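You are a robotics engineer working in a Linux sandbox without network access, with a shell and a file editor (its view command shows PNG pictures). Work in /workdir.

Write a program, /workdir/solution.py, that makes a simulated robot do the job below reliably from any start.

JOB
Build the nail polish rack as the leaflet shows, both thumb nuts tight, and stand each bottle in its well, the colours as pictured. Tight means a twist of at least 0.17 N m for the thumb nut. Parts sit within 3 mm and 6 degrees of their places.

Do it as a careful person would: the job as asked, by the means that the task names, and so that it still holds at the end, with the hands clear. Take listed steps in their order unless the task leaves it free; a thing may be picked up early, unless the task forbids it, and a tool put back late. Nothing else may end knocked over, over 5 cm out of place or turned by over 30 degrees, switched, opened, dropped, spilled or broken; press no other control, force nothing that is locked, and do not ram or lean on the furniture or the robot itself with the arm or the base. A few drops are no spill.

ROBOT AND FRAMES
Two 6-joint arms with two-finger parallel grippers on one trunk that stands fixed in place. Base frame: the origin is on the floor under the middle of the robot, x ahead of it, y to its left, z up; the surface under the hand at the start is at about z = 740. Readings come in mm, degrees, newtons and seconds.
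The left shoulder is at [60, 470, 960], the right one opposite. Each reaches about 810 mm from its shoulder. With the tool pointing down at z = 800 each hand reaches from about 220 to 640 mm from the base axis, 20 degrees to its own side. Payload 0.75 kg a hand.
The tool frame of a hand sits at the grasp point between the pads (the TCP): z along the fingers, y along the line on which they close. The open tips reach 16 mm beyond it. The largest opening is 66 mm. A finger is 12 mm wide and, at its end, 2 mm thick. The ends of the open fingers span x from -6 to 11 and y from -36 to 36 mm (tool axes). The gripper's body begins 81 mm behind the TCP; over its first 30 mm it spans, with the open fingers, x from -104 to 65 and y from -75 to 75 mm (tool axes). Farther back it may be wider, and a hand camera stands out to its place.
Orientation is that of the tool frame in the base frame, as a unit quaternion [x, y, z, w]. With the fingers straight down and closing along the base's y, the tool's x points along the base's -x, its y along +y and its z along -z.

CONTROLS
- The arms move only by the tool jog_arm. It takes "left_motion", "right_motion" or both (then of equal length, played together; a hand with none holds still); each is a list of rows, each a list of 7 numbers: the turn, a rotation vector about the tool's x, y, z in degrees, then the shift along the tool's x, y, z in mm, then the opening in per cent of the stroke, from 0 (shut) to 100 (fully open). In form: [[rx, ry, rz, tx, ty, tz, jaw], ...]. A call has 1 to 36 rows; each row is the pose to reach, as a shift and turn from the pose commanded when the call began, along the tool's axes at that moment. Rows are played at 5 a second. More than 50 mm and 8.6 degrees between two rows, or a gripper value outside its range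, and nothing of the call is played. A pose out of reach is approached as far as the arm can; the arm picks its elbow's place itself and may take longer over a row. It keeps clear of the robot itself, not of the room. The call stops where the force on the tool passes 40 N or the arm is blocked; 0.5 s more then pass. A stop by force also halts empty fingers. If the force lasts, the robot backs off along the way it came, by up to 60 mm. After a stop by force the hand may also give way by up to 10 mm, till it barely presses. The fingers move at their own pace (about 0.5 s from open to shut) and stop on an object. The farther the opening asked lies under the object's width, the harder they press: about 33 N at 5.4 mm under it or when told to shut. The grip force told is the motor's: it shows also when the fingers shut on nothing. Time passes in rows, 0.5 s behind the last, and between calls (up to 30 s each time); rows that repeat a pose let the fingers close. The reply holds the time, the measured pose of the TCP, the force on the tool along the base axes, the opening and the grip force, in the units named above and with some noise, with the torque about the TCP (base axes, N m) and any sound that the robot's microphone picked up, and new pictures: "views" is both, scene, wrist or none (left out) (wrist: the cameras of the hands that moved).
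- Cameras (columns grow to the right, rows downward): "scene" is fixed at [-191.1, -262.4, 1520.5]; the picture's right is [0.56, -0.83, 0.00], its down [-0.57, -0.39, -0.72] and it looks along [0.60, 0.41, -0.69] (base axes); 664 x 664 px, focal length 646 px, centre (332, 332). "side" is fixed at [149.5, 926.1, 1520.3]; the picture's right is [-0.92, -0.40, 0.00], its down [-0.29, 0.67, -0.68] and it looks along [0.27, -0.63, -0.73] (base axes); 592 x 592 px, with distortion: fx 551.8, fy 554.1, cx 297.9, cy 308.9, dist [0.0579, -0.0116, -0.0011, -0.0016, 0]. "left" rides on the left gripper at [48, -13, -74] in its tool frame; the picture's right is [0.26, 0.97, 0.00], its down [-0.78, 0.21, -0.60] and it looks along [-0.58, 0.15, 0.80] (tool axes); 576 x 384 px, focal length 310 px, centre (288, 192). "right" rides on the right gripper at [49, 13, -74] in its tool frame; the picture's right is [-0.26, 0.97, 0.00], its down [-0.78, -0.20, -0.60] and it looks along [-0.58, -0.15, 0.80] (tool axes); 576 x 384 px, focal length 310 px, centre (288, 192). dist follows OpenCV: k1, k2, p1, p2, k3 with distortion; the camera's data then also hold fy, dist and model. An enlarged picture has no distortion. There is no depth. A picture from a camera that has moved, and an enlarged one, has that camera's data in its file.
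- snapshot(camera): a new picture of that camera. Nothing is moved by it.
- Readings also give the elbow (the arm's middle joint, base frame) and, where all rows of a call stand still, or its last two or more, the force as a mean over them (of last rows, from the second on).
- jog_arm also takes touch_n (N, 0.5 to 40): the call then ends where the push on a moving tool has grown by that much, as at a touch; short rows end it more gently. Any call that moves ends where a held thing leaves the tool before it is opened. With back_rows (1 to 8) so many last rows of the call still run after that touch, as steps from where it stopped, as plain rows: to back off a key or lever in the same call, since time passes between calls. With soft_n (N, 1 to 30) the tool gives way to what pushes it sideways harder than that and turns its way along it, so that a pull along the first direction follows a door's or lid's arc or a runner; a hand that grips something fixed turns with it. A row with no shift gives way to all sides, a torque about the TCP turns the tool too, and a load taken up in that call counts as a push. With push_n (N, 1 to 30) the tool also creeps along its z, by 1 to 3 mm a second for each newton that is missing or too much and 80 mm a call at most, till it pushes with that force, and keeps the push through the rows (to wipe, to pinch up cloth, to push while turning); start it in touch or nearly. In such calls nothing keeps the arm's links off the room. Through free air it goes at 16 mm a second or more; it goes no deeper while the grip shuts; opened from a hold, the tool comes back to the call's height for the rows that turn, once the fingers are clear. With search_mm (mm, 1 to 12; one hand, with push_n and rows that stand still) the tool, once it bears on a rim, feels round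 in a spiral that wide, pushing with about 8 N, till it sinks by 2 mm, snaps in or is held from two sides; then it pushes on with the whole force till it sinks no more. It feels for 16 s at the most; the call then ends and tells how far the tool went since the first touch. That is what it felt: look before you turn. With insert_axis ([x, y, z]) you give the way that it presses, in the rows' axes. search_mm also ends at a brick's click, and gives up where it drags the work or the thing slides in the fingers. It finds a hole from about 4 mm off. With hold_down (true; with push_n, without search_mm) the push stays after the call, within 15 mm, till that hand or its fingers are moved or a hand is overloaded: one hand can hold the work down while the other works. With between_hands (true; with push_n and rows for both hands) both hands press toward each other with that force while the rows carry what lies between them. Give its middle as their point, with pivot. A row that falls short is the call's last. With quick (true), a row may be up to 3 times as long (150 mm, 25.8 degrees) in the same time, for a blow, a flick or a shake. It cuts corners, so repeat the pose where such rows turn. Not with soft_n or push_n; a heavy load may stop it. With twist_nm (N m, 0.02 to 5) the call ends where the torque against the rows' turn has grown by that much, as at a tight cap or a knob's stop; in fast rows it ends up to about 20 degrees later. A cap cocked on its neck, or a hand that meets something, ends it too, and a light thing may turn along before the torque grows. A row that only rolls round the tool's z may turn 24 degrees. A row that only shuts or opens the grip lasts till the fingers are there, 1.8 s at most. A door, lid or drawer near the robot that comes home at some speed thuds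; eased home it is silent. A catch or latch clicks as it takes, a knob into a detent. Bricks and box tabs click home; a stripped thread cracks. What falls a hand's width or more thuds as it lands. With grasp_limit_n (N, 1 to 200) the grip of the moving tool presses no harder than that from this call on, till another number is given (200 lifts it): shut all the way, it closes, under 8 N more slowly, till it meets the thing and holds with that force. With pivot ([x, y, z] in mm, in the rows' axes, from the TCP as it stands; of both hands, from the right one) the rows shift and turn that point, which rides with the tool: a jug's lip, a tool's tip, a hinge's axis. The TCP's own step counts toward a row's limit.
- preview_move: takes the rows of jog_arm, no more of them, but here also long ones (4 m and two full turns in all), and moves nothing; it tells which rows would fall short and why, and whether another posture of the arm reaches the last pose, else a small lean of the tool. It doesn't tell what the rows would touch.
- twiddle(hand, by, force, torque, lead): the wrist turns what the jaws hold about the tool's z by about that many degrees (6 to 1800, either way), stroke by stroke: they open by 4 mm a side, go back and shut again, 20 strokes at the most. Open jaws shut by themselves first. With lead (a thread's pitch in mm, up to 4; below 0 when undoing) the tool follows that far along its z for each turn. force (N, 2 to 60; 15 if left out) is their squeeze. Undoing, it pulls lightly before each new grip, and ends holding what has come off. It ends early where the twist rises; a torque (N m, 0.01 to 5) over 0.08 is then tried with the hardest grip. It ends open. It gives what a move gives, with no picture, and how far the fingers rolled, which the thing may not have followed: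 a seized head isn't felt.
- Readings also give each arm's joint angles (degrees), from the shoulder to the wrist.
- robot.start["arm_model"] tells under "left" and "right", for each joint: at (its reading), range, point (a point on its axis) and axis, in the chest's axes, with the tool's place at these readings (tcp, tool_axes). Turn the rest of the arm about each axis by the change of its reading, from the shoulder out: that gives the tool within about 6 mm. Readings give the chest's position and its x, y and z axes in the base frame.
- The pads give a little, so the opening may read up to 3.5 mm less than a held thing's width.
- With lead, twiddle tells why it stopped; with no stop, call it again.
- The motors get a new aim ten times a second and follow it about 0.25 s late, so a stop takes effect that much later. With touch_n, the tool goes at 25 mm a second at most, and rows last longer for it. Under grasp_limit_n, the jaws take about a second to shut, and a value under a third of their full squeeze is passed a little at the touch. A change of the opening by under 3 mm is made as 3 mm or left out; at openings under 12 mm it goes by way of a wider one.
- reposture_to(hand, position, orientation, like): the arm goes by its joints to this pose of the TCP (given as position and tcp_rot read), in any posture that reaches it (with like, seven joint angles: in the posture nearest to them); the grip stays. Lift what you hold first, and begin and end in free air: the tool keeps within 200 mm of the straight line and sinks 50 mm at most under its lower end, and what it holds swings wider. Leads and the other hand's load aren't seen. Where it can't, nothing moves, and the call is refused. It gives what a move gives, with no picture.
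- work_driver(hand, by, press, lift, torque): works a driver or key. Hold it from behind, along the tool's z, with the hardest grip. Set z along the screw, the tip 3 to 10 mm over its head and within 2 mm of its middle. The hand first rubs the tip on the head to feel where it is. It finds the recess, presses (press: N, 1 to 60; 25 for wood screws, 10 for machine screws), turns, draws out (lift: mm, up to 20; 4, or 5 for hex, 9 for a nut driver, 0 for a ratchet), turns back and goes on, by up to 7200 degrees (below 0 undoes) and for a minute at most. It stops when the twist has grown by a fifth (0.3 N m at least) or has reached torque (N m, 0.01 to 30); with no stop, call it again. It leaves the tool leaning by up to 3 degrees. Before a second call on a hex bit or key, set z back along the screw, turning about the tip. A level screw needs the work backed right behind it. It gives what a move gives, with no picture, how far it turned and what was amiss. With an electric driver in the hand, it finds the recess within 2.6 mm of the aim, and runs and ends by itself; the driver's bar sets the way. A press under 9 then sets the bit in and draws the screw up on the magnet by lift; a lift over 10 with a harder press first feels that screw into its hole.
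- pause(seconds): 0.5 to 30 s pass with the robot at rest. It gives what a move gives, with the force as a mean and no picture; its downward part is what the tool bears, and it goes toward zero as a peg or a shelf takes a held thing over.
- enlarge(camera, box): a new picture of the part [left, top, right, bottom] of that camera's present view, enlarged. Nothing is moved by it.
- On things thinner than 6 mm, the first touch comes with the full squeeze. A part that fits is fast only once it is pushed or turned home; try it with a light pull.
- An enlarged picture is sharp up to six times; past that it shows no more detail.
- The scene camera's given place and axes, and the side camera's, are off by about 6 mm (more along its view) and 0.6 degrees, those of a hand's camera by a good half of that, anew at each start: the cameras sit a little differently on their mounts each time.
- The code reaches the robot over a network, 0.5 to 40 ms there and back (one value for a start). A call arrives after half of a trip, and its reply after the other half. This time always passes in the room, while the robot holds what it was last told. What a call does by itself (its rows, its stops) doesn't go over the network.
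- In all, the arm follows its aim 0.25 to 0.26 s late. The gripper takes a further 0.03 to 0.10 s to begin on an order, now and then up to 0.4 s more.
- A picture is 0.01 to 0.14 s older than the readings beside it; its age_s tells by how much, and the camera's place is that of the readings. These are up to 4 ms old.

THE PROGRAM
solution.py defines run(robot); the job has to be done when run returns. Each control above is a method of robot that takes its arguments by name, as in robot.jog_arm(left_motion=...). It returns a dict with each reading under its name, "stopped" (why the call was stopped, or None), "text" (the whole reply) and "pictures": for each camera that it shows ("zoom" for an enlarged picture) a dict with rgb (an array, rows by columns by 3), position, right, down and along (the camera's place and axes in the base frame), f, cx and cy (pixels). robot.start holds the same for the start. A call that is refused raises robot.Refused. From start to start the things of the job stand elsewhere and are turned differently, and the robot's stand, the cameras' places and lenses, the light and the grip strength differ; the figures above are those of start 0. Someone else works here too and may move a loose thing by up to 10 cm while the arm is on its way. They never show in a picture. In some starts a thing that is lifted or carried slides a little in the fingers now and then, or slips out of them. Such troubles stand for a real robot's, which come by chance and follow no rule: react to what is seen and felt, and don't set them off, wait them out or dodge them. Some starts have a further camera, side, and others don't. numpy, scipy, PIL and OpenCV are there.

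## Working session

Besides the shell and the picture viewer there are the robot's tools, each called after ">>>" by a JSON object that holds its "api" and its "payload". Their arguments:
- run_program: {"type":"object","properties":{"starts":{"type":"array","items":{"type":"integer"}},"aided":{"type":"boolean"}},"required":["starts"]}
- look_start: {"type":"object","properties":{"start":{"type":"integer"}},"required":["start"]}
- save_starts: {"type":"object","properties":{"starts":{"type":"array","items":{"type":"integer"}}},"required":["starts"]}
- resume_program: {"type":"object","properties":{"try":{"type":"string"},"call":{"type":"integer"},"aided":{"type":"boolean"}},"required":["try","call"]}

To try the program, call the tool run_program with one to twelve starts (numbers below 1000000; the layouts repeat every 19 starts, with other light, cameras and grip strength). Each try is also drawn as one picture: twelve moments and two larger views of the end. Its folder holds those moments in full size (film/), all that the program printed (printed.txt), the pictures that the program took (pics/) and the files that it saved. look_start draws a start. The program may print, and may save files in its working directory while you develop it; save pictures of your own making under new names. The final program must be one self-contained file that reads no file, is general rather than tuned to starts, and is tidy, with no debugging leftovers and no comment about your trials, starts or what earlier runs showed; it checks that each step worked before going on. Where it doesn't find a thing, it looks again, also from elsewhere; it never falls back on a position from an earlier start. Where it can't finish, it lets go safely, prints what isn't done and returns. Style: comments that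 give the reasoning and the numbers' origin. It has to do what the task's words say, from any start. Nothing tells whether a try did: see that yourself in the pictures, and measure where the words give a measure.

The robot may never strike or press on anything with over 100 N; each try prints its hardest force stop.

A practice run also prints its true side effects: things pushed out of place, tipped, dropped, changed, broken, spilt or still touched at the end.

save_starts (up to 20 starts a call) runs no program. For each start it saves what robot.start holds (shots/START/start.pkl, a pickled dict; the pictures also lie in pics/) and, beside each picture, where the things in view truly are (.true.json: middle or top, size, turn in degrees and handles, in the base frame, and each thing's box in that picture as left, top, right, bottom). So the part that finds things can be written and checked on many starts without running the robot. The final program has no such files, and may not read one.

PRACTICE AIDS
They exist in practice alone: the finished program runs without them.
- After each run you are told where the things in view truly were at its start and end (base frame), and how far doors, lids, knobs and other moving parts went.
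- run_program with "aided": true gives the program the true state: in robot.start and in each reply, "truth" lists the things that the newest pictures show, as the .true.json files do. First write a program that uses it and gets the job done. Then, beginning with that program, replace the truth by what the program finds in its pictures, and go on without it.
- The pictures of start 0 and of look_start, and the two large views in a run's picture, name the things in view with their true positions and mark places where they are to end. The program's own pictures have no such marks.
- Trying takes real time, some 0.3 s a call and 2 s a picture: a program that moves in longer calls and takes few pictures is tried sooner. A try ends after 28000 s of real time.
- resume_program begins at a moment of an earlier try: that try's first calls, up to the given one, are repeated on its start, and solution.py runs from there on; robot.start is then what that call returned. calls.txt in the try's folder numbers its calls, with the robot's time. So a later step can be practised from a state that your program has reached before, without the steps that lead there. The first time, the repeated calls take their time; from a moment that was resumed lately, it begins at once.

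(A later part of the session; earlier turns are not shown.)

```bash
cd /workdir; cat src/50_arm.py src/60_world.py
```

```text
# -------------------------------------------------------------------- arms

# Friction leaves a joint this far (degrees) behind its aim, whichever way it
# came; a step smaller than the grain doesn't break it loose.
JOINT_PLAY = np.array([0.12, 1.08, 0.4, 0.1, 0.22, 0.12])
JOINT_GRAIN = np.array([0.06, 0.15, 0.12, 0.1, 0.1, 0.12])
FULL_OPENING = 66.0


def camera_pose(picture):
    u, _, vt = np.linalg.svd(np.array([picture['right'], picture['down'], picture['along']]).T)
    return frame(picture['position'], u @ vt)


@functools.cache
def hand_balls(hand, opening):
    """Balls (x, y, z, r) that fill the fingers, the rail, both cameras and the wrist."""
    balls = [(x, y, -97, 16) for x in (-22, -2, 16) for y in np.linspace(-60, 60, 7)]
    balls += [(-82, 0, -104, 23), (-58, 0, -112, 20), (-84, 0, -126, 23), (52, SENSE[hand] * 13, -78, 12),
              (0, 0, -135, 33), (0, 0, -170, 40), (0, 0, -205, 45)]
    for back in (1.5, 5, 9, 14, 20, 27, 35, 44, 54, 66, 80):
        r = min(1.3 + 0.17 * back, 11)
        x0, x1 = -3 - 0.36 * min(back, 76), 8 + 0.21 * min(back, 60) + 8 * (back > 50)
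        balls += [(x, s * (opening / 2 + 0.09 * back + r), 16 - back, r)
                  for x in np.linspace(x0 + r, x1 - r, 4) for s in (-1, 1)]
    return np.array(balls)


class Arm:
    """One arm: its calibration, its pictures and its moves.

    The readings are off by a nearly constant angle at each joint. `offsets`
    holds these angles; `joints`, `pose` and all goals are the true ones.
    """

    def __init__(self, job, hand):
        self.job, self.hand = job, hand
        self.offsets = np.zeros(6)
        self.aim = self.read_pose()  # the pose last commanded, as the robot reckons it
        self.aim_known = False
        self.jaw = FULL_OPENING
        self.given_mount = self.mount = inv(self.aim) @ camera_pose(job.last['pictures'][hand])
        self.play = JOINT_PLAY
        self.bias = np.zeros(6)      # how far the joints have lately come to rest beyond their aims
        self.practised = False       # calibrated on the rack where that now stands
        self.load = None             # the thing in the fingers
        self.grip = None             # its pose in the tool frame
        self.first_grip = None       # that pose when it was taken
        self.width = None            # the opening with which it was taken

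    def reading(self, name):
        return self.job.last[f'{self.hand}_{name}']

    def read_pose(self):
        return frame(self.reading('position'), Rotation.from_quat(self.reading('tcp_rot')).as_matrix())

    @property
    def joints(self):
        """From the read angles and the read pose, each weighted by its rounding."""
        q, T = np.delete(self.reading('joint angles'), 2), self.read_pose()
        weight = 0.035 / np.array([0.1, 0.1, 0.1, 0.05, 0.05, 0.05])
        J = weight[:, None] * jacobian(self.hand, q, T[:3, 3])
        miss = weight * gap(T, tool_at(self.hand, q))
        return q + np.linalg.solve(J.T @ J + np.eye(6), J.T @ miss) + self.offsets

    @property
    def pose(self):
        return tool_at(self.hand, self.joints)

    @property
    def opening(self):
        return self.reading('opening')

    @property
    def has_lost_load(self):
        return self.load is not None and self.opening < self.width - 4

    def reach(self, T, slack=0.0):
        """Joint angles for a pose, or None if it is not comfortably in reach."""
        q = joints_for(self.hand, T)
        if q is not None and np.all(q > JOINT_LOW - slack) and np.all(q < JOINT_HIGH + slack):
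            return q
        return None

    def balls(self, q, opening):
        """The hand and the forearm as balls in the base frame."""
        T, elbow, wrist, _ = chain(self.hand, q)
        hand = hand_balls(self.hand, round(opening))
        forearm = np.c_[np.linspace(wrist, elbow, 8)[1:], np.full(7, 40)]
        return np.vstack([np.c_[put(T, hand[:, :3]), hand[:, 3]], forearm])

    def shot(self, picture=None):
        """A picture of the hand camera with the fingers masked out."""
        if picture is None:
            picture = self.job.call('snapshot', camera=self.hand)['pictures'][self.hand]
        shot = Shot(picture, self.pose @ self.mount)
        shot.arm, shot.joints, shot.opening = self, self.joints - self.offsets, self.opening
        self.redate(shot)
        return shot

    def redate(self, shot):
        """Gives a picture the benefit of the present calibration."""
        shot.tool = tool_at(self.hand, shot.joints + self.offsets)
        shot.T = shot.tool @ self.mount
        shot.cover([put(shot.tool, hull) for hull in finger_hulls(shot.opening)])

    def reposture(self, q):
        """Goes to the joint angles q by the robot's own way, which sets the commanded pose outright."""
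        aim = self.aim_for(q, 0)
        self.job.call('reposture_to', hand=self.hand, position=aim[:3, 3].tolist(),
                      orientation=Rotation.from_matrix(aim[:3, :3]).as_quat().tolist(),
                      like=np.insert(q - self.offsets, 2, 0).tolist())
        self.aim, self.aim_known = aim, True

    def sync(self):
        """Rows count from the commanded pose, which no reading tells."""
        if not self.aim_known:
            self.reposture(self.joints)

    def aim_for(self, q, way):
        """The aim that brings the joints to rest at q when they arrive from the side `way`."""
        # The shoulder's sag and friction both grow with the arm's lever.
        lever = stretch(self.hand, chain(self.hand, q)[2]) / 450
        sag = np.array([0, 1.35 * lever, 0.35, 0, 0.08, 0])
        play = self.play + (0, 0.75 * (lever - 1), 0, 0, 0, 0)
        return tool_at(self.hand, q - self.offsets - sag - self.bias + way * play)

    def send(self, aims):
        """Plays aims, one a row, in as few calls as the limits on rows allow."""
        rows, last = [], self.aim
        for aim in aims:
            step = gap(aim, last)
            n = math.ceil(max(size(step[:3]) / 49, size(step[3:]) / 8.4, 1))
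            rows += [nudge(last, step * k / n) for k in range(1, n + 1)]
            last = aim
        for first in range(0, len(rows), 36):
            part, origin = rows[first:first + 36], inv(self.aim)
            steps = [gap(origin @ aim, np.eye(4)) for aim in part]
            motion = [[*map(float, v[3:]), *map(float, v[:3]), 100 * self.jaw / FULL_OPENING] for v in steps]
            reply = self.job.call('jog_arm', **{self.hand + '_motion': motion})
            self.aim = part[-1]
            if reply['stopped']:
                self.lose_aim()
                raise Trouble(f'the {self.hand} arm was stopped: {reply["stopped"]}')
            if self.has_lost_load:
                raise Trouble(f'the {self.load.name} has slipped out')

    def follow(self, path, hold=2, free=True):
        """Moves through joint angles, one set a row; in `free` air it learns from the miss."""
        if free:
            self.sync()
        # The bias wanders as the arm travels, so what was learnt fades with the distance.
        self.bias *= math.exp(-size(gap(tool_at(self.hand, path[-1]), self.pose)[:3]) / 400)
        at, way, aims = self.joints, np.zeros(6), []
        for q in path:
            moves = np.abs(q - at) > JOINT_GRAIN
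            way[moves], at[moves] = np.sign(q - at)[moves], q[moves]
            aims.append(self.aim_for(q, way))
        self.send(aims + aims[-1:] * hold)
        if free and hold:
            off = gap(self.pose, tool_at(self.hand, path[-1]))
            if size(off[:3]) > 28 or size(off[3:]) > 5:  # twice what friction can do
                self.lose_aim()
                raise Trouble(f'the {self.hand} arm has not got to where it was sent')
            miss = self.joints - path[-1]
            # A joint that has moved unasked was first dragged through its play.
            dragged = np.sign(miss) * (way == 0) * (np.abs(miss) > JOINT_GRAIN)
            miss = np.clip(miss * (way + dragged != 0) + dragged * self.play, -1, 1)
            self.bias = np.clip(self.bias + 0.6 * miss, -2, 2)
            self.play = np.clip(self.play - 0.06 * (way + dragged) * miss, 0.3 * JOINT_PLAY, 2.2 * JOINT_PLAY)

    def line(self, T, step=20.0, start=None):
        """Joint angles on the straight way to T, `step` mm or a fifth as many degrees apart."""
        start = self.pose if start is None else start
        v = gap(T, start)
        n = math.ceil(max(size(v[:3]) / step, size(v[3:]) * 5 / step, 1))
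        path = [self.reach(nudge(start, v * k / n), slack=6) for k in range(1, n + 1)]
        if any(q is None for q in path):
            raise Trouble('the way is out of reach')
        return path

    def glide(self, T, step=20.0, hold=2, free=True):
        self.follow(self.line(T, step), hold, free)

    def sidestep(self, q, point, shift, twist=0.0):
        """Joint angles that shift a point of the tool sideways by the waist and the wrist.

        The shoulder and the elbow stick too much for steps of a millimetre.
        """
        share = np.array([0.3, 0, 0, 1, 1, 1])
        J = jacobian(self.hand, q, put(tool_at(self.hand, q), point))[[0, 1, 5]] * share
        return q + share * (J.T @ np.linalg.solve(J @ J.T + 0.02 * np.eye(3), [shift[0], shift[1], twist]))

    def swung(self, point, z):
        """The joint angles after the shoulder alone has taken a point of the tool to the height z."""
        q, p = self.joints, put(self.pose, point)
        q[1] += (z - p[2]) / jacobian(self.hand, q, p)[2, 1]
        return q

    def settle(self, T, point, tolerance=0.8, twist=1.5, hover=0.0):
        """Brings a point of the tool to where the pose T has it, or to where `land` takes it there."""
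        goal = put(T, point)
        for attempt in range(10):
            height = put(self.pose, point)[2] - goal[2] - hover
            end = tool_at(self.hand, self.swung(point, goal[2])) if hover else self.pose
            miss = np.r_[goal - put(end, point), gap(T, end)[3:]]
            if attempt and max(size(miss[:2]), abs(height)) > 13:
                raise Trouble(f'something holds the {self.hand} arm up')
            if size(miss[:2]) > 4 or abs(height) > 1.5 + hover / 5 + attempt / 10 or size(miss[3:5]) > 2:
                self.glide(raised(T, hover), 6)
            elif size(miss[:2]) > tolerance * (1 + attempt / 15) or abs(miss[5]) > twist:
                self.follow([self.sidestep(self.joints, point, miss, miss[5])], hold=1)
            else:
                break

    def land(self, point, z, rock=0.0, shift=(0, 0)):
        """Lowers a point of the tool by the shoulder alone, whose arc no other joint's friction can
        bend. `rock` turns the hand to and fro about its axis on the way; `shift` adds a sidestep."""
        rows = 18 if rock else 5
        path = np.linspace(self.joints, self.sidestep(self.swung(point, z), point, shift), rows + 1)[1:]
        path[:, 5] += rock * np.sin(np.arange(1, rows + 1) * np.pi / 3)
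        self.follow(path, free=False)

    @property
    def rolled(self):
        """The last joint's angle, counted about the tool's z."""
        return SENSE[self.hand] * self.reading('joint angles')[6]

    def roll(self, angle, step, **options):
        """Turns the tool about its z, `step` degrees a row; returns why it stopped early, if it did."""
        n = max(1, math.ceil(abs(angle) / step))
        rows = [[0, 0, float(angle) * min(k, n) / n, 0, 0, 0, 100 * self.jaw / FULL_OPENING] for k in range(1, n + 2)]
        stopped = self.job.call('jog_arm', **{self.hand + '_motion': rows}, **options)['stopped']
        self.aim = self.aim @ frame(yaw=angle)
        if stopped:
            self.lose_aim()
        return stopped

    def lose_aim(self):
        """After a stop the robot aims at about the pose that it reads."""
        self.aim, self.aim_known = self.read_pose(), False

    def relax(self):
        """Takes the push off whatever the hand touches."""
        self.send([self.aim_for(self.joints, 0)] * 2)

    def set_jaw(self, opening):
        self.jaw = opening
        self.send([self.aim] * 2)


# --------------------------------------------------------- what lies where

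# The robot's own stand and the two arms' feet, generously.
ROBOT = [block(-300, 175, -420, 420, 600, 830)] + [post(60, y, 115, 600, 900) for y in (-470, 470)]


# The leaflet's steps 2 to 8: what goes where in the base's frame. Its rows of bottles
# are read from left to right in the picture "from above".
Step = collections.namedtuple('Step', 'name shape seat')
LOWER_TIER = frame((0, SLOT_Y - PIN_Y, SLOT_FLOOR + STEP_LOW))
TOP_TIER = frame((0, SLOT_Y + PIN_Y, SLOT_FLOOR + STEP_HIGH))
ROWS = ((raised(TOP_TIER, TIER_TOP), ('blue', 'purple', 'black')),
        (raised(LOWER_TIER, TIER_TOP), ('orange', 'yellow', 'green')),
        (frame((0, FRONT_Y, BASE_TOP)), ('red', 'pink', 'white')))
STEPS = ([Step('side', SIDE, frame((x, SLOT_Y, SLOT_FLOOR))) for x in (-SLOT_X, SLOT_X)]
         + [Step('tier', TIER, seat) for seat in (LOWER_TIER, TOP_TIER)]
         + [Step('thumb nut', NUT, TOP_TIER @ frame((x, 0, TIER_TOP))) for x in (-SLOT_X, SLOT_X)]
         + [Step(f'{colour} bottle', BOTTLE, row @ frame((x, 0, -WELL_DEPTH)))
            for row, colours in ROWS for x, colour in zip(COLUMNS, colours)])


class Thing:
    def __init__(self, name, shape):
        self.name, self.shape = name, shape
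        self.T = None     # its pose, when it was last seen
        self.lost = True  # it isn't known where it is now
        self.seat = None  # its pose in the base's frame, once it is built in

    def found(self, T):
        self.T, self.lost = T, False

    @property
    def solids(self):
        return moved(self.T, self.shape.solids)

    @property
    def is_round(self):
        return self.shape in (NUT, BOTTLE)


@functools.cache
def outline_balls(shape):
    """Small balls along the edges of a shape's solids, in its own frame."""
    points = []
    for T, half, is_round in shape.solids:
        if is_round:
            ring = circle((0, 0, 0), half[0], n=8)[:, :3]
        else:
            ring = rectangle(-half[0], half[0], -half[1], half[1], 0, step=14)[:, :3]
        points += [put(T, ring + s * half[2] * Z) for s in (-1, 0, 1)]
    return np.c_[np.vstack(points), np.ones(sum(map(len, points)))]


class World:
    """The things, the pictures that keep track of them, and the arms' calibration."""

    def __init__(self, robot):
        self.robot, self.last = robot, robot.start
        self.arms = [Arm(self, hand) for hand in HANDS]
        self.left, self.right = self.arms
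        self.base, self.holder, self.leaflet = Thing('base', BASE), Thing('holder', HOLDER), Thing('leaflet', LEAFLET)
        self.parts = [Thing(step.name, step.shape) for step in STEPS]
        self.things = [self.base, self.holder, self.leaflet] + self.parts
        self.table = None
        self.sightings = []
        self.landmarks = []
        self.touched = True  # the rack may have shifted since it was last seen

    def call(self, name, **arguments):
        try:
            reply = getattr(self.robot, name)(**arguments)
        except self.robot.Refused as refusal:
            raise Trouble(f'{name} was refused: {refusal}') from refusal
        if 'left_position' in reply:
            self.last = reply
        return reply

    def solids(self, *without):
        """Everything on the table but these and what the hands hold."""
        gone = [*without, *(arm.load for arm in self.arms)]
        return [s for thing in self.things if not thing.lost and thing not in gone for s in thing.solids]

    def in_the_way(self, *without):
        """The solids that may hide something in a picture."""
        held = [s for arm in self.arms if arm.load and arm.load not in without
                for s in moved(arm.pose @ arm.grip, arm.load.shape.solids)]
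        return self.solids(*without) + held

    # ---- calibration

    def note(self, shot, landmark, found):
        """Keeps a fit of a landmark (None: the hand's own fingers) for the calibration."""
        # Beyond the picture's own doubt, the arm's model is good to 0.2 mm and 0.08 degrees.
        doubt = np.linalg.inv(found.info + 1e-3 * np.eye(6)) + np.diag([0.2] * 3 + [0.08] * 3) ** 2
        self.sightings.append((shot.arm, shot.joints, landmark, inv(shot.T) @ found.T, np.linalg.inv(doubt)))

    def note_fingers(self, shot):
        """The camera may sit a centimetre off along its view. From there the faint ribs on the
        fingers would fit too, so the fit with the most contrast is taken: that of their outline."""
        shot.cover([])
        shape, doubt = finger_shape(shot.opening), (3, 3, 4, 0.4, 0.4, 0.4)
        starts = [fit(shot, shape, shot.tool, doubt, search=10, start=frame(d * shot.T[:3, 2]) @ shot.tool).T
                  for d in range(-15, 16, 5)]
        found = max((fit(shot, shape, shot.tool, doubt, start=T) for T in starts), key=lambda found: found.contrast)
        if found.good(0.75, 60):
            self.note(shot, None, found)
        shot.arm.redate(shot)

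    def calibrate(self):
        """Finds the joint offsets, camera mounts and landmark poses that explain all sightings."""
        n = 24 + 3 * len(self.landmarks)
        # The offsets reach some degrees at the wrist; the mounts' doubt is given with the task.
        doubt = np.r_[np.tile([1.5, 1, 1, 3, 3, 3, 3, 3, 4, 0.35, 0.35, 0.35], 2), np.full(n - 24, 50)]
        for outlier in (100, 20, 8, 5, 5):  # in standard deviations
            x = [np.r_[arm.offsets, gap(arm.mount, arm.given_mount)] for arm in self.arms]
            info, pull = np.diag(1 / doubt ** 2), -np.r_[x[0], x[1], np.zeros(n - 24)] / doubt ** 2
            for arm, q, landmark, seen, weight in self.sightings:
                tool, k = tool_at(arm.hand, q + arm.offsets), 12 * self.arms.index(arm)
                camera, J = tool @ arm.mount, np.zeros((6, n))
                T = camera @ seen
                J[:, k + 6:k + 12] = np.kron(np.eye(2), tool[:3, :3])
                J[:3, k + 9:k + 12] = np.radians(np.cross(tool[:3, :3].T, T[:3, 3] - camera[:3, 3])).T
                if landmark is not None:
                    J[:, k:k + 6] = jacobian(arm.hand, q + arm.offsets, T[:3, 3])
                    J[[0, 1, 5], 24 + 3 * landmark + np.arange(3)] = -1
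                miss = gap(T, tool if landmark is None else self.landmarks[landmark])
                weight = weight / (1 + miss @ weight @ miss / outlier ** 2)
                info += J.T @ weight @ J
                pull -= J.T @ weight @ miss
            step = np.linalg.solve(info, pull)
            for arm, v in zip(self.arms, step[:24].reshape(2, 12)):
                arm.offsets, arm.mount = arm.offsets + v[:6], nudge(arm.mount, v[6:])
            self.landmarks = [nudge(T, [a, b, 0, 0, 0, c]) for T, (a, b, c) in zip(self.landmarks, step[24:].reshape(-1, 3))]

    @property
    def built(self):
        return [part for part in self.parts if part.seat is not None]

    @property
    def loose(self):
        return [part for part in self.parts if part.seat is None and all(arm.load is not part for arm in self.arms)]

    @property
    def rack(self):
        """The shape of the wooden parts built so far, and the things that it is made of."""
        parts = [part for part in self.built if not part.is_round]
        return joined([(BASE, np.eye(4))] + [(part.shape, part.seat) for part in parts]), [self.base, *parts]

    def move_rack(self, T):
        self.base.found(T)
        for part in self.built:
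            part.T = T @ part.seat

    def see_rack(self, shot, search=5, doubt=KNOWN):
        """Measures the rack as far as it is built; each such sight also betters the calibration."""
        shape, parts = self.rack
        others = self.in_the_way(*parts)
        found = fit(shot, shape, self.base.T, doubt, others, search)
        if not (found.good(0.65, 40) or doubt is KNOWN and (found.good(0.55, 25) or found.good(0.8, 12))):
            return False
        if self.touched or doubt is KNOWN and apart(found.T, self.base.T) > 2.5:
            self.landmarks.append(upright(found.T, TABLE))
            self.touched = False
        self.note(shot, len(self.landmarks) - 1, found)
        self.calibrate()
        self.move_rack(self.landmarks[-1])
        shot.arm.redate(shot)
        return True

    # ---- planning moves

    def room(self, arm, q, opening, solids, grip=None):
        """The least clearance of the arm, and of its load held with `grip`, from the solids."""
        balls = arm.balls(q, opening)
        if grip is not None:
            load = outline_balls(arm.load.shape)
            balls = np.vstack([balls, np.c_[put(tool_at(arm.hand, q) @ grip, load[:, :3]), load[:, 3]]])
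        lo, hi = balls[:, :3].min(0) - 90, balls[:, :3].max(0) + 90
        near = [s for s in solids + ROBOT if size(s[0][:3, 3] - np.clip(s[0][:3, 3], lo, hi)) < size(s[1])]
        return (clearance(balls[:, :3], near) - balls[:, 3]).min()

    def lifted(self, arm, T, z):
        """T raised to the height z, and drawn towards the shoulder as far as the reach needs."""
        inward = unit(np.r_[SHOULDER[arm.hand][:2] - T[:2, 3], 0])
        for shift in (0, 10, 20, 35, 50, 70, 100, -20, -50):
            pose = frame(np.r_[T[:2, 3], max(z, T[2, 3])] + shift * inward, T[:3, :3])
            if arm.reach(pose, slack=3) is not None:
                return pose
        return None

    def travel(self, arm, goal, hold=2):
        """Goes up, across and down to the goal, no higher than it takes to pass over everything."""
        start, solids, best = arm.pose, self.solids(), None
        opening = arm.opening if arm.load else max(arm.opening, arm.jaw)
        for z in np.arange(max(start[2, 3], goal[2, 3]), 1120, 25):
            a, b = self.lifted(arm, start, z), self.lifted(arm, goal, z)
            if a is None or b is None:
                continue
            qa, qb = joints_for(arm.hand, a), joints_for(arm.hand, b)
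            speed = 30 if arm.load else 42  # mm a row
            length = sum(size(tool_at(arm.hand, p)[:3, 3] - tool_at(arm.hand, q)[:3, 3])
                         for p, q in itertools.pairwise(np.linspace(qa, qb, 5)))
            rows = math.ceil(max(length / speed, size(gap(a, b)[3:]) / 8, np.abs(qb - qa).max() / 9, 1))
            across = np.linspace(qa, qb, rows + 1)
            room = min(self.room(arm, q, opening, solids, arm.grip) for q in across)
            if best is None or room > best[0] + 2:
                best = room, a, b, across
            # The joints lag unevenly, which bends a fast move by up to some 15 mm.
            if room > (22 if rows > 2 else 8):
                break
        if best is None or best[0] < 4:
            raise Trouble('there is no free way')
        _, a, b, across = best
        path = []
        if size(gap(a, start)[:3]) > 1:
            path += arm.line(a, 25) + [across[0]]
        path += list(across[1:])
        if size(gap(goal, b)[:3]) > 1:
            path += [across[-1]] + arm.line(goal, 25, b)
        arm.follow(path, hold)

    def park(self, arm):
        """Tucks an arm away on its own side, above everything."""
        s = SENSE[arm.hand]
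        goal = frame((330, -s * 540, 1030), down(-s * 15))
        if size(gap(goal, arm.pose)[:3]) > 60:
            self.travel(arm, goal, hold=0)

    def go(self, arm, goal):
        """Travels to where a picture is to be taken, with the other arm out of the way."""
        self.park(self.right if arm is self.left else self.left)
        self.travel(arm, goal, hold=3)
```

```bash
cd /workdir; cat src/65_looking.py src/70_handling.py
```

```text
# ------------------------------------------------------------------ looking

# Places of the hand (distance and direction from its shoulder) whose pictures cover the table.
TOUR = {'left': ((330, -55), (470, -50), (470, -22), (470, 8), (330, 22), (330, -18)),
        'right': ((330, 18), (470, 20), (470, 48), (330, 55))}
# The ways in which a part can lie on the table, and what sets it off from the table.
STANDING, ON_RIM, UPSIDE_DOWN = np.eye(4), frame((-9, 0, 12.3), turn(1, 90)), frame(NUT_TOP * Z, turn(1, 180))
RESTS = {TIER: ([STANDING], wooden),
         SIDE: ([STANDING, frame((-40, 0, 6), turn(1, 90)), frame((40, 0, 6), turn(1, -90))], wooden),
         BOTTLE: ([STANDING, frame((-30, 0, 14.5), turn(1, 90))], busy),
         NUT: ([STANDING, UPSIDE_DOWN, ON_RIM], wooden)}


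class Looking(World):
    def look(self, arm, point, z, swing=0, tilts=(-25, -10, 0, 10, 20, 30, 40)):
        """A picture of a point from the height z, with the first tilt that can be had; or None."""
        for tilt in tilts:
            R = down(azimuth(arm.hand, point) + swing, tilt)
            camera = frame(R=R) @ arm.mount
            ray = unit(camera[:3, 2] - 0.15 * camera[:3, 1])  # just clear of the fingertips
            T = frame(point + ray * (z + camera[2, 3] - point[2]) / ray[2] - camera[:3, 3], R)
            q = arm.reach(T)
            if q is not None and self.room(arm, q, FULL_OPENING, self.solids(), arm.grip) > 20:
                arm.jaw = arm.jaw if arm.load else FULL_OPENING
                self.go(arm, T)
                return arm.shot()
        return None

    def tour(self, swing=0):
        """Pictures of the whole table, looking down as steeply as the wrists allow."""
        shots = []
        for arm in (self.right, self.left):
            for distance, direction in TOUR[arm.hand]:
                place = SHOULDER[arm.hand] + turn(2, direction + swing / 3) @ (distance, 0, 70)
                poses = [frame(place, down(direction + swing, tilt)) for tilt in range(-25, 1, 5)]
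                arm.jaw = arm.jaw if arm.load else FULL_OPENING
                self.go(arm, next(T for T in poses if arm.reach(T) is not None))
                shots.append(arm.shot())
        return shots

    def study_rack(self, arm, doubt=KNOWN):
        """Looks at the rack with the wrist bent in several ways, which brings out the joints' offsets."""
        shots, seen, up = [], 0, 45 if self.built else 0
        for swing, tilts, z in ((0, (-10, 0, 10, 20, 30), 1000), (50, (0, 10, 20, 30), 950), (0, (25, 35), 930),
                                (-50, (0, 10, 20, 30), 950), (10, (-10, 0, 10, 20, 30), 915),
                                (25, (10, 20, 30), 980), (-25, (10, 20, 30), 980)):
            shot = self.look(arm, self.base.T[:3, 3] + up * Z, z + up, swing, tilts) if seen < 5 else None
            if shot:
                shots.append(shot)
                self.note_fingers(shot)
                seen += self.see_rack(shot, doubt[0] * 1.5 + 3, doubt)
        if seen < 3:
            self.base.lost = True
            raise Trouble('the rack is not where it was')
        arm.practised = True
        return shots

    def find_rack(self, shots, doubt):
        shape, parts = self.rack
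        others, allowed = self.solids(*parts), distances(self.table, TABLE) < 0 if self.table else 1
        fits = [confirm(shots, shape, guess @ frame(yaw=angle), others, doubt, 30)
                for guess in guesses(shots, BASE, STANDING, wooden, allowed)[:2] for angle in (0, 180)]
        best = max(fits, key=lambda found: found.share, default=Fit(None))
        if best.good(0.7, 100):
            self.move_rack(upright(best.T, TABLE))
            self.touched = True

    def find_holder(self, shots):
        loaded, others = joined([(HOLDER, STANDING)] + [(SIDE, T) for T in IN_HOLDER]), self.solids()
        allowed = (distances(self.table, TABLE) < -20) & (distances(others, TABLE + 8) > 30)
        fits = [confirm(shots, loaded, guess @ frame(yaw=angle), others, search=22)
                for guess in guesses(shots, HOLDER, STANDING, dark, allowed)[:3] for angle in range(0, 360, 90)]
        best = max(fits, key=lambda found: found.share, default=Fit(None))
        if best.good(0.68, 100):
            self.holder.found(upright(best.T, TABLE))
            for side, T in zip([part for part in self.parts if part.shape is SIDE], IN_HOLDER):
                side.found(self.holder.T @ T)

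    def find_parts(self, shots, shape):
        """Looks in the pictures for the lost parts of one shape."""
        missing = [part for part in self.parts if part.lost and part.shape is shape]
        if not missing:
            return
        rests, likeness = RESTS[shape]
        others = self.solids() + ROBOT
        # The table's near edge may lie in the robot's shadow, and seem farther off than it is.
        allowed = (distances(self.table, TABLE) < 10) & (distances(others, TABLE + 8) > 6)
        for rest in rests:
            poses = guesses(shots, shape, rest, striking if shape is BOTTLE and rest is not STANDING else likeness, allowed)[:36 + 3 * len(missing)]
            if rest is STANDING:
                poses += [self.base.T @ step.seat for step in STEPS if step.shape is shape and self.built]
                poses += [self.holder.T @ T for T in IN_HOLDER if shape is SIDE and not self.holder.lost]
            elif rest is not UPSIDE_DOWN:
                poses = [best_turn(shots, shape, T, others)[1] for T in poses[:20]]
            fits, taken = [], self.solids(self.holder) if shape is SIDE else others
            for found in sorted((confirm(shots, shape, T, others) for T in poses), key=lambda found: -found.share):
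                middle = put(found.T, shape.solids[0][0][None, :3, 3])
                if found.good(0.65, 30) and clearance(middle, taken)[0] > 4:
                    fits.append(found)
                    taken = taken + moved(found.T, shape.solids)
            cost = np.zeros((len(fits), len(missing)))
            if shape is BOTTLE:
                tones = [POLISH[part.name.split()[0]] for part in missing]
                for k, found in enumerate(fits):
                    cost[k] = np.nan_to_num(np.linalg.norm(polish_seen(shots, found.T, others) - tones, axis=1), nan=1)
            for k, j in zip(*linear_sum_assignment(np.minimum(cost, 0.6) - [[f.share] for f in fits])) if fits else ():
                if cost[k, j] < 0.45:
                    missing[j].found(frame(fits[k].T[:3, 3], yaw=yaw_of(fits[k].T @ inv(rest))) @ frame(R=rest[:3, :3]))
            missing = [part for part in missing if part.lost]
            if not missing:
                return

    def survey(self):
        """Finds the base, calibrates both arms on it, and then finds the table and all that is on it."""
        shots = self.tour(35 if self.sightings else 0)
        for shot in shots:
            self.note_fingers(shot)
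        self.find_rack(shots, UNCALIBRATED)
        if self.base.lost:
            raise Trouble('the base is not to be seen')
        for arm in self.arms:
            for shot in best_views([shot for shot in shots if shot.arm is arm], BASE, self.base.T, (), 2):
                arm.redate(shot)
                self.see_rack(shot, 40, UNCALIBRATED)
            shots += self.study_rack(arm, UNCALIBRATED)
        for shot in shots:
            shot.arm.redate(shot)
        self.table = find_table(shots, self.base.T)
        self.find_holder(shots)
        self.find_parts(shots, TIER)
        self.leaflet.found(find_leaflet(shots, self.base.T, self.solids()))
        for shape in (BOTTLE, NUT):
            self.find_parts(shots, shape)

    def find_lost(self):
        """Looks for what is lost: around its last place from three sides, then all over the table, twice."""
        shots = []
        for swing in (0, 45, -45, -30, 35):
            lost = [thing for thing in [self.base, *self.parts] if thing.lost]
            if not lost:
                return
            if swing % 45:
                shots += self.tour(swing)
            elif lost[0].T is not None:
                point = np.r_[lost[0].T[:2, 3], TABLE]
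                arm = min(self.arms, key=lambda arm: stretch(arm.hand, point) + 300 * bool(arm.load))
                shots += filter(None, [self.look(arm, point, 1000, swing)])
                for shot in shots[-1:] if not self.base.lost else ():
                    self.check_around(shot)  # what has fallen may have knocked over its neighbours
            if shots and self.base.lost:
                self.find_rack(shots, LOOSE)
            if shots and self.holder.lost:
                self.find_holder(shots)
            for shape in RESTS if shots and not self.base.lost else ():
                self.find_parts(shots, shape)
        lost = [thing.name for thing in [self.base, *self.parts] if thing.lost]
        if lost:
            raise Trouble(f'not to be seen: {", ".join(lost)}')

    def measure(self, shot, part, search=10):
        """Refines the pose of a part that lies loose; False if it isn't there."""
        others = self.in_the_way(part)
        found = fit(shot, part.shape, part.T, LOOSE, others, search)
        if part.shape is NUT and abs(part.T[2, 2]) > 0.9:  # from afar a nut looks much the same either way up
            turned = fit(shot, NUT, part.T @ UPSIDE_DOWN, LOOSE, others, search)
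            if turned.good(max(0.6, found.share + 0.1), 20):
                part.found(frame(turned.T[:3, 3], (part.T @ UPSIDE_DOWN)[:3, :3]))
                raise Trouble('the nut lies the other way up')
        if not found.good(0.6, 20):
            return False
        shift = gap(found.T, part.T) * (1, 1, 1, 0, 0, not (part.is_round and lean_of(part.T) < 5))
        part.found(nudge(part.T, shift))
        return True

    def check_around(self, shot, *without):
        """Notices loose parts that have gone from where this picture should show them well."""
        for part in self.loose:
            if part.lost or part in without or size(part.T[:3, 3] - shot.eye) > 400:
                continue
            others = self.in_the_way(part)
            if len(shot.visible(part.shape, part.T, others)) > 0.6 * len(part.shape.edges(part.T, shot.eye)):
                part.lost = fit(shot, part.shape, part.T, LOOSE, others, 8).share < 0.4


# ------------------------------------------------- picking up and putting down

PAD = np.array([0.0, 0, 7])  # between the pads and on the wrist's axis, in the tool frame
# A hold: the tool's pose in the part's frame, its tilt, the part's width there, the opening to come with.
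Hold = collections.namedtuple('Hold', 'tool tilt width opening')


def holds(point, headings, tilts, width, opening):
    return [Hold(frame(point, down(heading, tilt)) @ frame(-PAD), tilt, width, opening)
            for tilt in tilts for heading in headings]


ALL_ROUND, SLIGHT, STEEP = range(0, 360, 15), (0, 10, -10, 20, -20, 30, -30), (38, 42, 46, 50, 53, 56, 60, 66, 74)
# Upright holds come first. Steep ones reach far things, and stand fallen ones up again.
# Bottles are taken by the cap, which leaves room beside their neighbours in the rack.
HOLDS = {BOTTLE: holds((0, 0, 62), ALL_ROUND, SLIGHT + STEEP, 14.5, 40),
         NUT: holds((0, 0, 12.5), ALL_ROUND, SLIGHT, 25, 48) + holds((0, 0, 14), ALL_ROUND, STEEP[:3], 25, 44)
         + holds((0, 0, -0.5), ALL_ROUND, (-134,), 25, 44),
         TIER: [hold for tilt in SLIGHT for x in (0, 30, -30)
                for hold in holds((x, 0, 12.5), (0, 180), [tilt], 44, FULL_OPENING)],
         SIDE: holds((0, 18, 66), (90, -90), SLIGHT + STEEP[:3], 12, 36)
         + [hold for tilt in STEEP[3:] for s in (1, -1)
            for hold in holds((-6 * s, 24, 70), [90 - 90 * s], [tilt], 48, FULL_OPENING)]}
# Beyond these tilts the camera loses sight of the place where a part goes in; a nut has to be spun.
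MOST_TILT = {BOTTLE: 30, NUT: 0, TIER: 20, SIDE: 20}


def poses_like(part, T):
    """The poses that are as good as T by the part's symmetry."""
    turns = ALL_ROUND if part.is_round else (0, 180) if part.shape is TIER else (0,)
    return [T @ frame(yaw=angle) for angle in turns]


def before(part, T, hold):
    """The tool's pose from which the camera has the whole part in view, just before a hold."""
    R, x, y = (T @ hold.tool)[:3, :3], *put(hold.tool, PAD)[:2]
    middle = put(T, (x, y, part.shape.height / 2))
    # Drawn back from a far hold at its full tilt, the wrist would come out straight.
    excess = max(0, math.acos(np.clip(-R[2, 2], -1, 1)) - math.radians(45))
    R = cv2.Rodrigues(excess * unit(np.cross(Z, R[:, 2])))[0] @ R
    return frame(middle - R @ (-12, 0, max(60, part.shape.height / 2 + 38)), R)


class Handling(Looking):
    def strain(self, arm, tool, above, opening, solids):
        """How awkward it is to come to a tool pose from the one above it; infinite if it can't be done."""
        q, high = arm.reach(tool), arm.reach(above, slack=2)
        if q is None or high is None:
            return math.inf
        balls = arm.balls(q, opening)
        if (balls[:, 2] - 1.3 * balls[:, 3]).min() < TABLE:
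            return math.inf
        room = min(self.room(arm, joints, opening, solids) for joints in (q, (q + high) / 2, high))
        if room < 2.5:
            return math.inf
        return 3 * max(0, 12 - room) + abs(q[5]) / 15 + abs(q[3]) / 10 + max(0, 58 - q[2])

    def best_drop(self, arm, part, tool, width, target, solids):
        """The least strain of putting a part down at the target, and the pose that gives it."""
        best = math.inf, target
        for T in poses_like(part, target):
            cost = self.strain(arm, T @ tool, raised(T @ tool, 45), width + 12, solids)
            if cost < best[0]:  # the camera has to see the part as it goes in
                outline = put(raised(T, 12), outline_balls(part.shape)[::3, :3])
                cost += 40 * hidden(outline, (T @ tool @ arm.mount)[:3, 3], solids, 3).mean()
            if cost < best[0]:
                best = cost, T
        return best

    def best_hold(self, arm, part, source, target, solids, most_tilt=180):
        """The cost and the hold for taking a part from the source to the target, if one is given."""
        best, drops = (math.inf, None), {}
        for hold in HOLDS[part.shape]:
            cost = abs(hold.tilt) + size(put(hold.tool, PAD)[:2]) * (part.shape is TIER)
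            # At the ends of the range the camera sees little of a well, or looks down the bottle's length.
            cost += 40 * (part.shape is BOTTLE and most_tilt < 45 and not -10 <= hold.tilt <= 20)
            if abs(hold.tilt) > most_tilt or cost > best[0]:
                continue
            key = hold.tilt if part.is_round else id(hold)
            cost += drops.get(key, 0)
            if cost < best[0]:
                cost += self.strain(arm, source @ hold.tool, before(part, source, hold), hold.opening, solids)
            if cost < best[0] and target is not None and key not in drops:
                drops[key] = self.best_drop(arm, part, hold.tool, hold.width, target, solids)[0]
                cost += drops[key]
            if cost < best[0]:
                best = cost, hold
        return best

    def free_places(self, part, arms, solids, rest=STANDING):
        """Poses on the bare table, the handiest for these arms first."""
        room = np.minimum(distances(solids, TABLE + 8), 12 - distances(self.table, TABLE)).astype(np.float32)
        cost = np.linalg.norm(GRID - part.T[:2, 3], axis=2) / 250
        for arm in arms:
            cost += np.maximum(np.abs(stretch(arm.hand, GRID) - 430) - 80, 0) / 40
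        yaws, costs = [0] if part.is_round and rest is STANDING else range(0, 180 if part.shape is TIER else 360, 30), []
        for yaw in yaws:
            outline = distances(moved(frame(yaw=yaw) @ rest, part.shape.solids), 8, footprint_cells(part.shape)) < 0
            margin = cv2.erode(room, outline.astype(np.uint8))
            costs.append(np.where(margin > 22, cost + np.maximum(50 - margin, 0) / 15, np.inf))
        costs = np.array(costs)
        while np.isfinite(costs.min()):
            k, i, j = np.unravel_index(costs.argmin(), costs.shape)
            yield frame((*GRID[i, j], TABLE), yaw=yaws[k]) @ rest
            costs[k][np.linalg.norm(GRID - GRID[i, j], axis=2) < 30] = np.inf

    def slid_grips(self, view, shape, grip, others):
        """The likeliest poses of a load that may have slid and swung between the pads."""
        shifts = np.array(list(itertools.product(np.arange(-10, 10.1, 0.8), (-0.5, 0, 0.5), np.arange(-12, 18))))
        slopes, options = view.slopes(1.8), []
        for angle in np.arange(-24, 24.1, 1.5):
            T = frame(PAD, turn(1, angle)) @ frame(-PAD) @ grip
            E = view.visible(shape, T, others)
            if len(E) > 15:
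                E = E[::1 + len(E) // 120]
                score = view.agreement(E, slopes, view.project(E[:, None, :3] + shifts)) * (1 - abs(angle) / 100)
                options.append((score.max(), frame(shifts[score.argmax()]) @ T))
        return [T for _, T in sorted(options, key=lambda option: -option[0])[:4]]

    def measure_grip(self, shot):
        """Finds how the load lies in the fingers."""
        arm = shot.arm
        view, shape, doubt = shot.seen_from(shot.tool), arm.load.shape, (3, 1, 2, 0.8, 3, 0.8)
        others = moved(inv(shot.tool), self.solids())
        found = fit(view, shape, arm.grip, doubt, others, 3)
        for T in [arm.first_grip, *self.slid_grips(view, shape, arm.grip, others)] if found.share < 0.88 else ():
            other = fit(view, shape, T, doubt, others)
            if other.good(max(found.share + 0.04, 0.65), 20):
                found = other
        if found.good(0.55, 15):
            arm.grip = found.T
        return found

    def pick(self, arm, part, hold):
        arm.jaw = hold.opening
        self.go(arm, before(part, part.T, hold))
        shot = arm.shot()
        if not self.measure(shot, part):
            part.lost = True
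            raise Trouble(f'the {part.name} is not where it was')
        self.check_around(shot, part)
        tool = part.T @ hold.tool
        arm.glide(tool @ frame(-14 * Z), 12, hold=0)
        arm.glide(tool, 6)
        arm.settle(tool, PAD, 1.2, 1.0)
        arm.set_jaw(0)
        if not hold.width - 4 < arm.opening < hold.width + 2.5:
            arm.set_jaw(hold.opening)
            raise Trouble(f'the fingers have missed the {part.name}')
        arm.load, arm.grip, arm.width = part, inv(arm.pose) @ part.T, arm.opening
        arm.grip[1, 3] -= put(arm.grip @ hold.tool, PAD)[1]  # the pads have centred it
        arm.first_grip = arm.grip
        arm.glide(raised(arm.pose, 25), 8, hold=0, free=False)

    def let_go(self, arm):
        """Opens the fingers where they are, and takes them up clear of the part."""
        part = arm.load
        arm.relax()
        part.found(arm.pose @ arm.grip if part.seat is None else self.base.T @ part.seat)
        arm.load = arm.grip = None
        arm.set_jaw(min(FULL_OPENING, arm.width + 14))
        arm.glide(self.lifted(arm, arm.pose, part.T[2, 3] + part.shape.height + 34), 12, hold=3, free=False)

    def put_down(self, arm, place):
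        part = arm.load
        place = self.best_drop(arm, part, inv(arm.grip), arm.width, place, self.solids())[1]
        self.go(arm, raised(place @ inv(arm.grip), 25))
        self.measure_grip(arm.shot())
        arm.glide(raised(place @ inv(arm.grip), 6), 8)
        arm.glide(raised(place @ inv(arm.grip), -5), 3, free=False)
        self.let_go(arm)
        part.T = frame((*part.T[:2, 3], place[2, 3]), place[:3, :3])

    def shift(self, part, keep_free=(), onward=None, limit=math.inf):
        """Stands a part somewhere else: off the solids `keep_free`, and where `onward` (an arm and
        a target) can take it from. Returns False if there is no such place at a cost under the limit."""
        now = self.solids(part)
        later, best = now + list(keep_free), (limit,)
        # A hand low over the table tilts by 45 degrees either way, so a nut is turned over in two goes.
        rest, most_tilt = (ON_RIM, 46) if lean_of(part.T) > 135 else (STANDING, MOST_TILT[part.shape])
        for giver in sorted(self.arms, key=lambda arm: stretch(arm.hand, part.T[:3, 3])):
            if self.best_hold(giver, part, part.T, None, now)[1] is None:
                continue
            taker, target = onward if onward and rest is STANDING else (giver, None)
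            for place in itertools.islice(self.free_places(part, (giver, taker), later, rest), 30 if rest is STANDING else 300):
                cost = self.best_hold(taker, part, place, target, later, most_tilt)[0]
                first, hold = self.best_hold(giver, part, part.T, place, now) if cost < best[0] else (math.inf, None)
                if first + cost < best[0]:
                    best = first + cost, giver, hold, place
                    if cost < 40 + 46 * (rest is ON_RIM) and first < abs(hold.tilt) + 50:
                        break
        if len(best) == 1:
            return False
        _, giver, hold, place = best
        self.pick(giver, part, hold)
        self.put_down(giver, place)
        return True

    def put_aside(self, arm):
        """Stands the load on the nearest free place that the arm can get it to."""
        part, solids = arm.load, self.solids()
        part.T = arm.pose @ arm.grip
        for place in itertools.islice(self.free_places(part, [arm], solids), 60):
            if self.best_drop(arm, part, inv(arm.grip), arm.width, place, solids)[0] < math.inf:
                return self.put_down(arm, place)
        raise Trouble(f'there is no place for the {part.name}')

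    def get_clear(self):
        """After a mishap: finds out whether a load is gone, and lifts a hand that is low."""
        for arm in self.arms:
            if arm.has_lost_load:
                arm.load.T, arm.load.lost = arm.pose @ arm.grip, True
                arm.load = arm.grip = None
            if not arm.load and arm.jaw == 0:
                arm.set_jaw(min(FULL_OPENING, arm.opening + 14))
            above = self.lifted(arm, arm.pose, min(arm.pose[2, 3] + 45, 980))
            if above is not None and arm.reach(arm.pose, slack=5) is None:
                arm.reposture(joints_for(arm.hand, above))  # no straight way leads out of a cramped posture
            elif above is not None and arm.pose[2, 3] < 970:
                arm.glide(above, 8, free=False)
```

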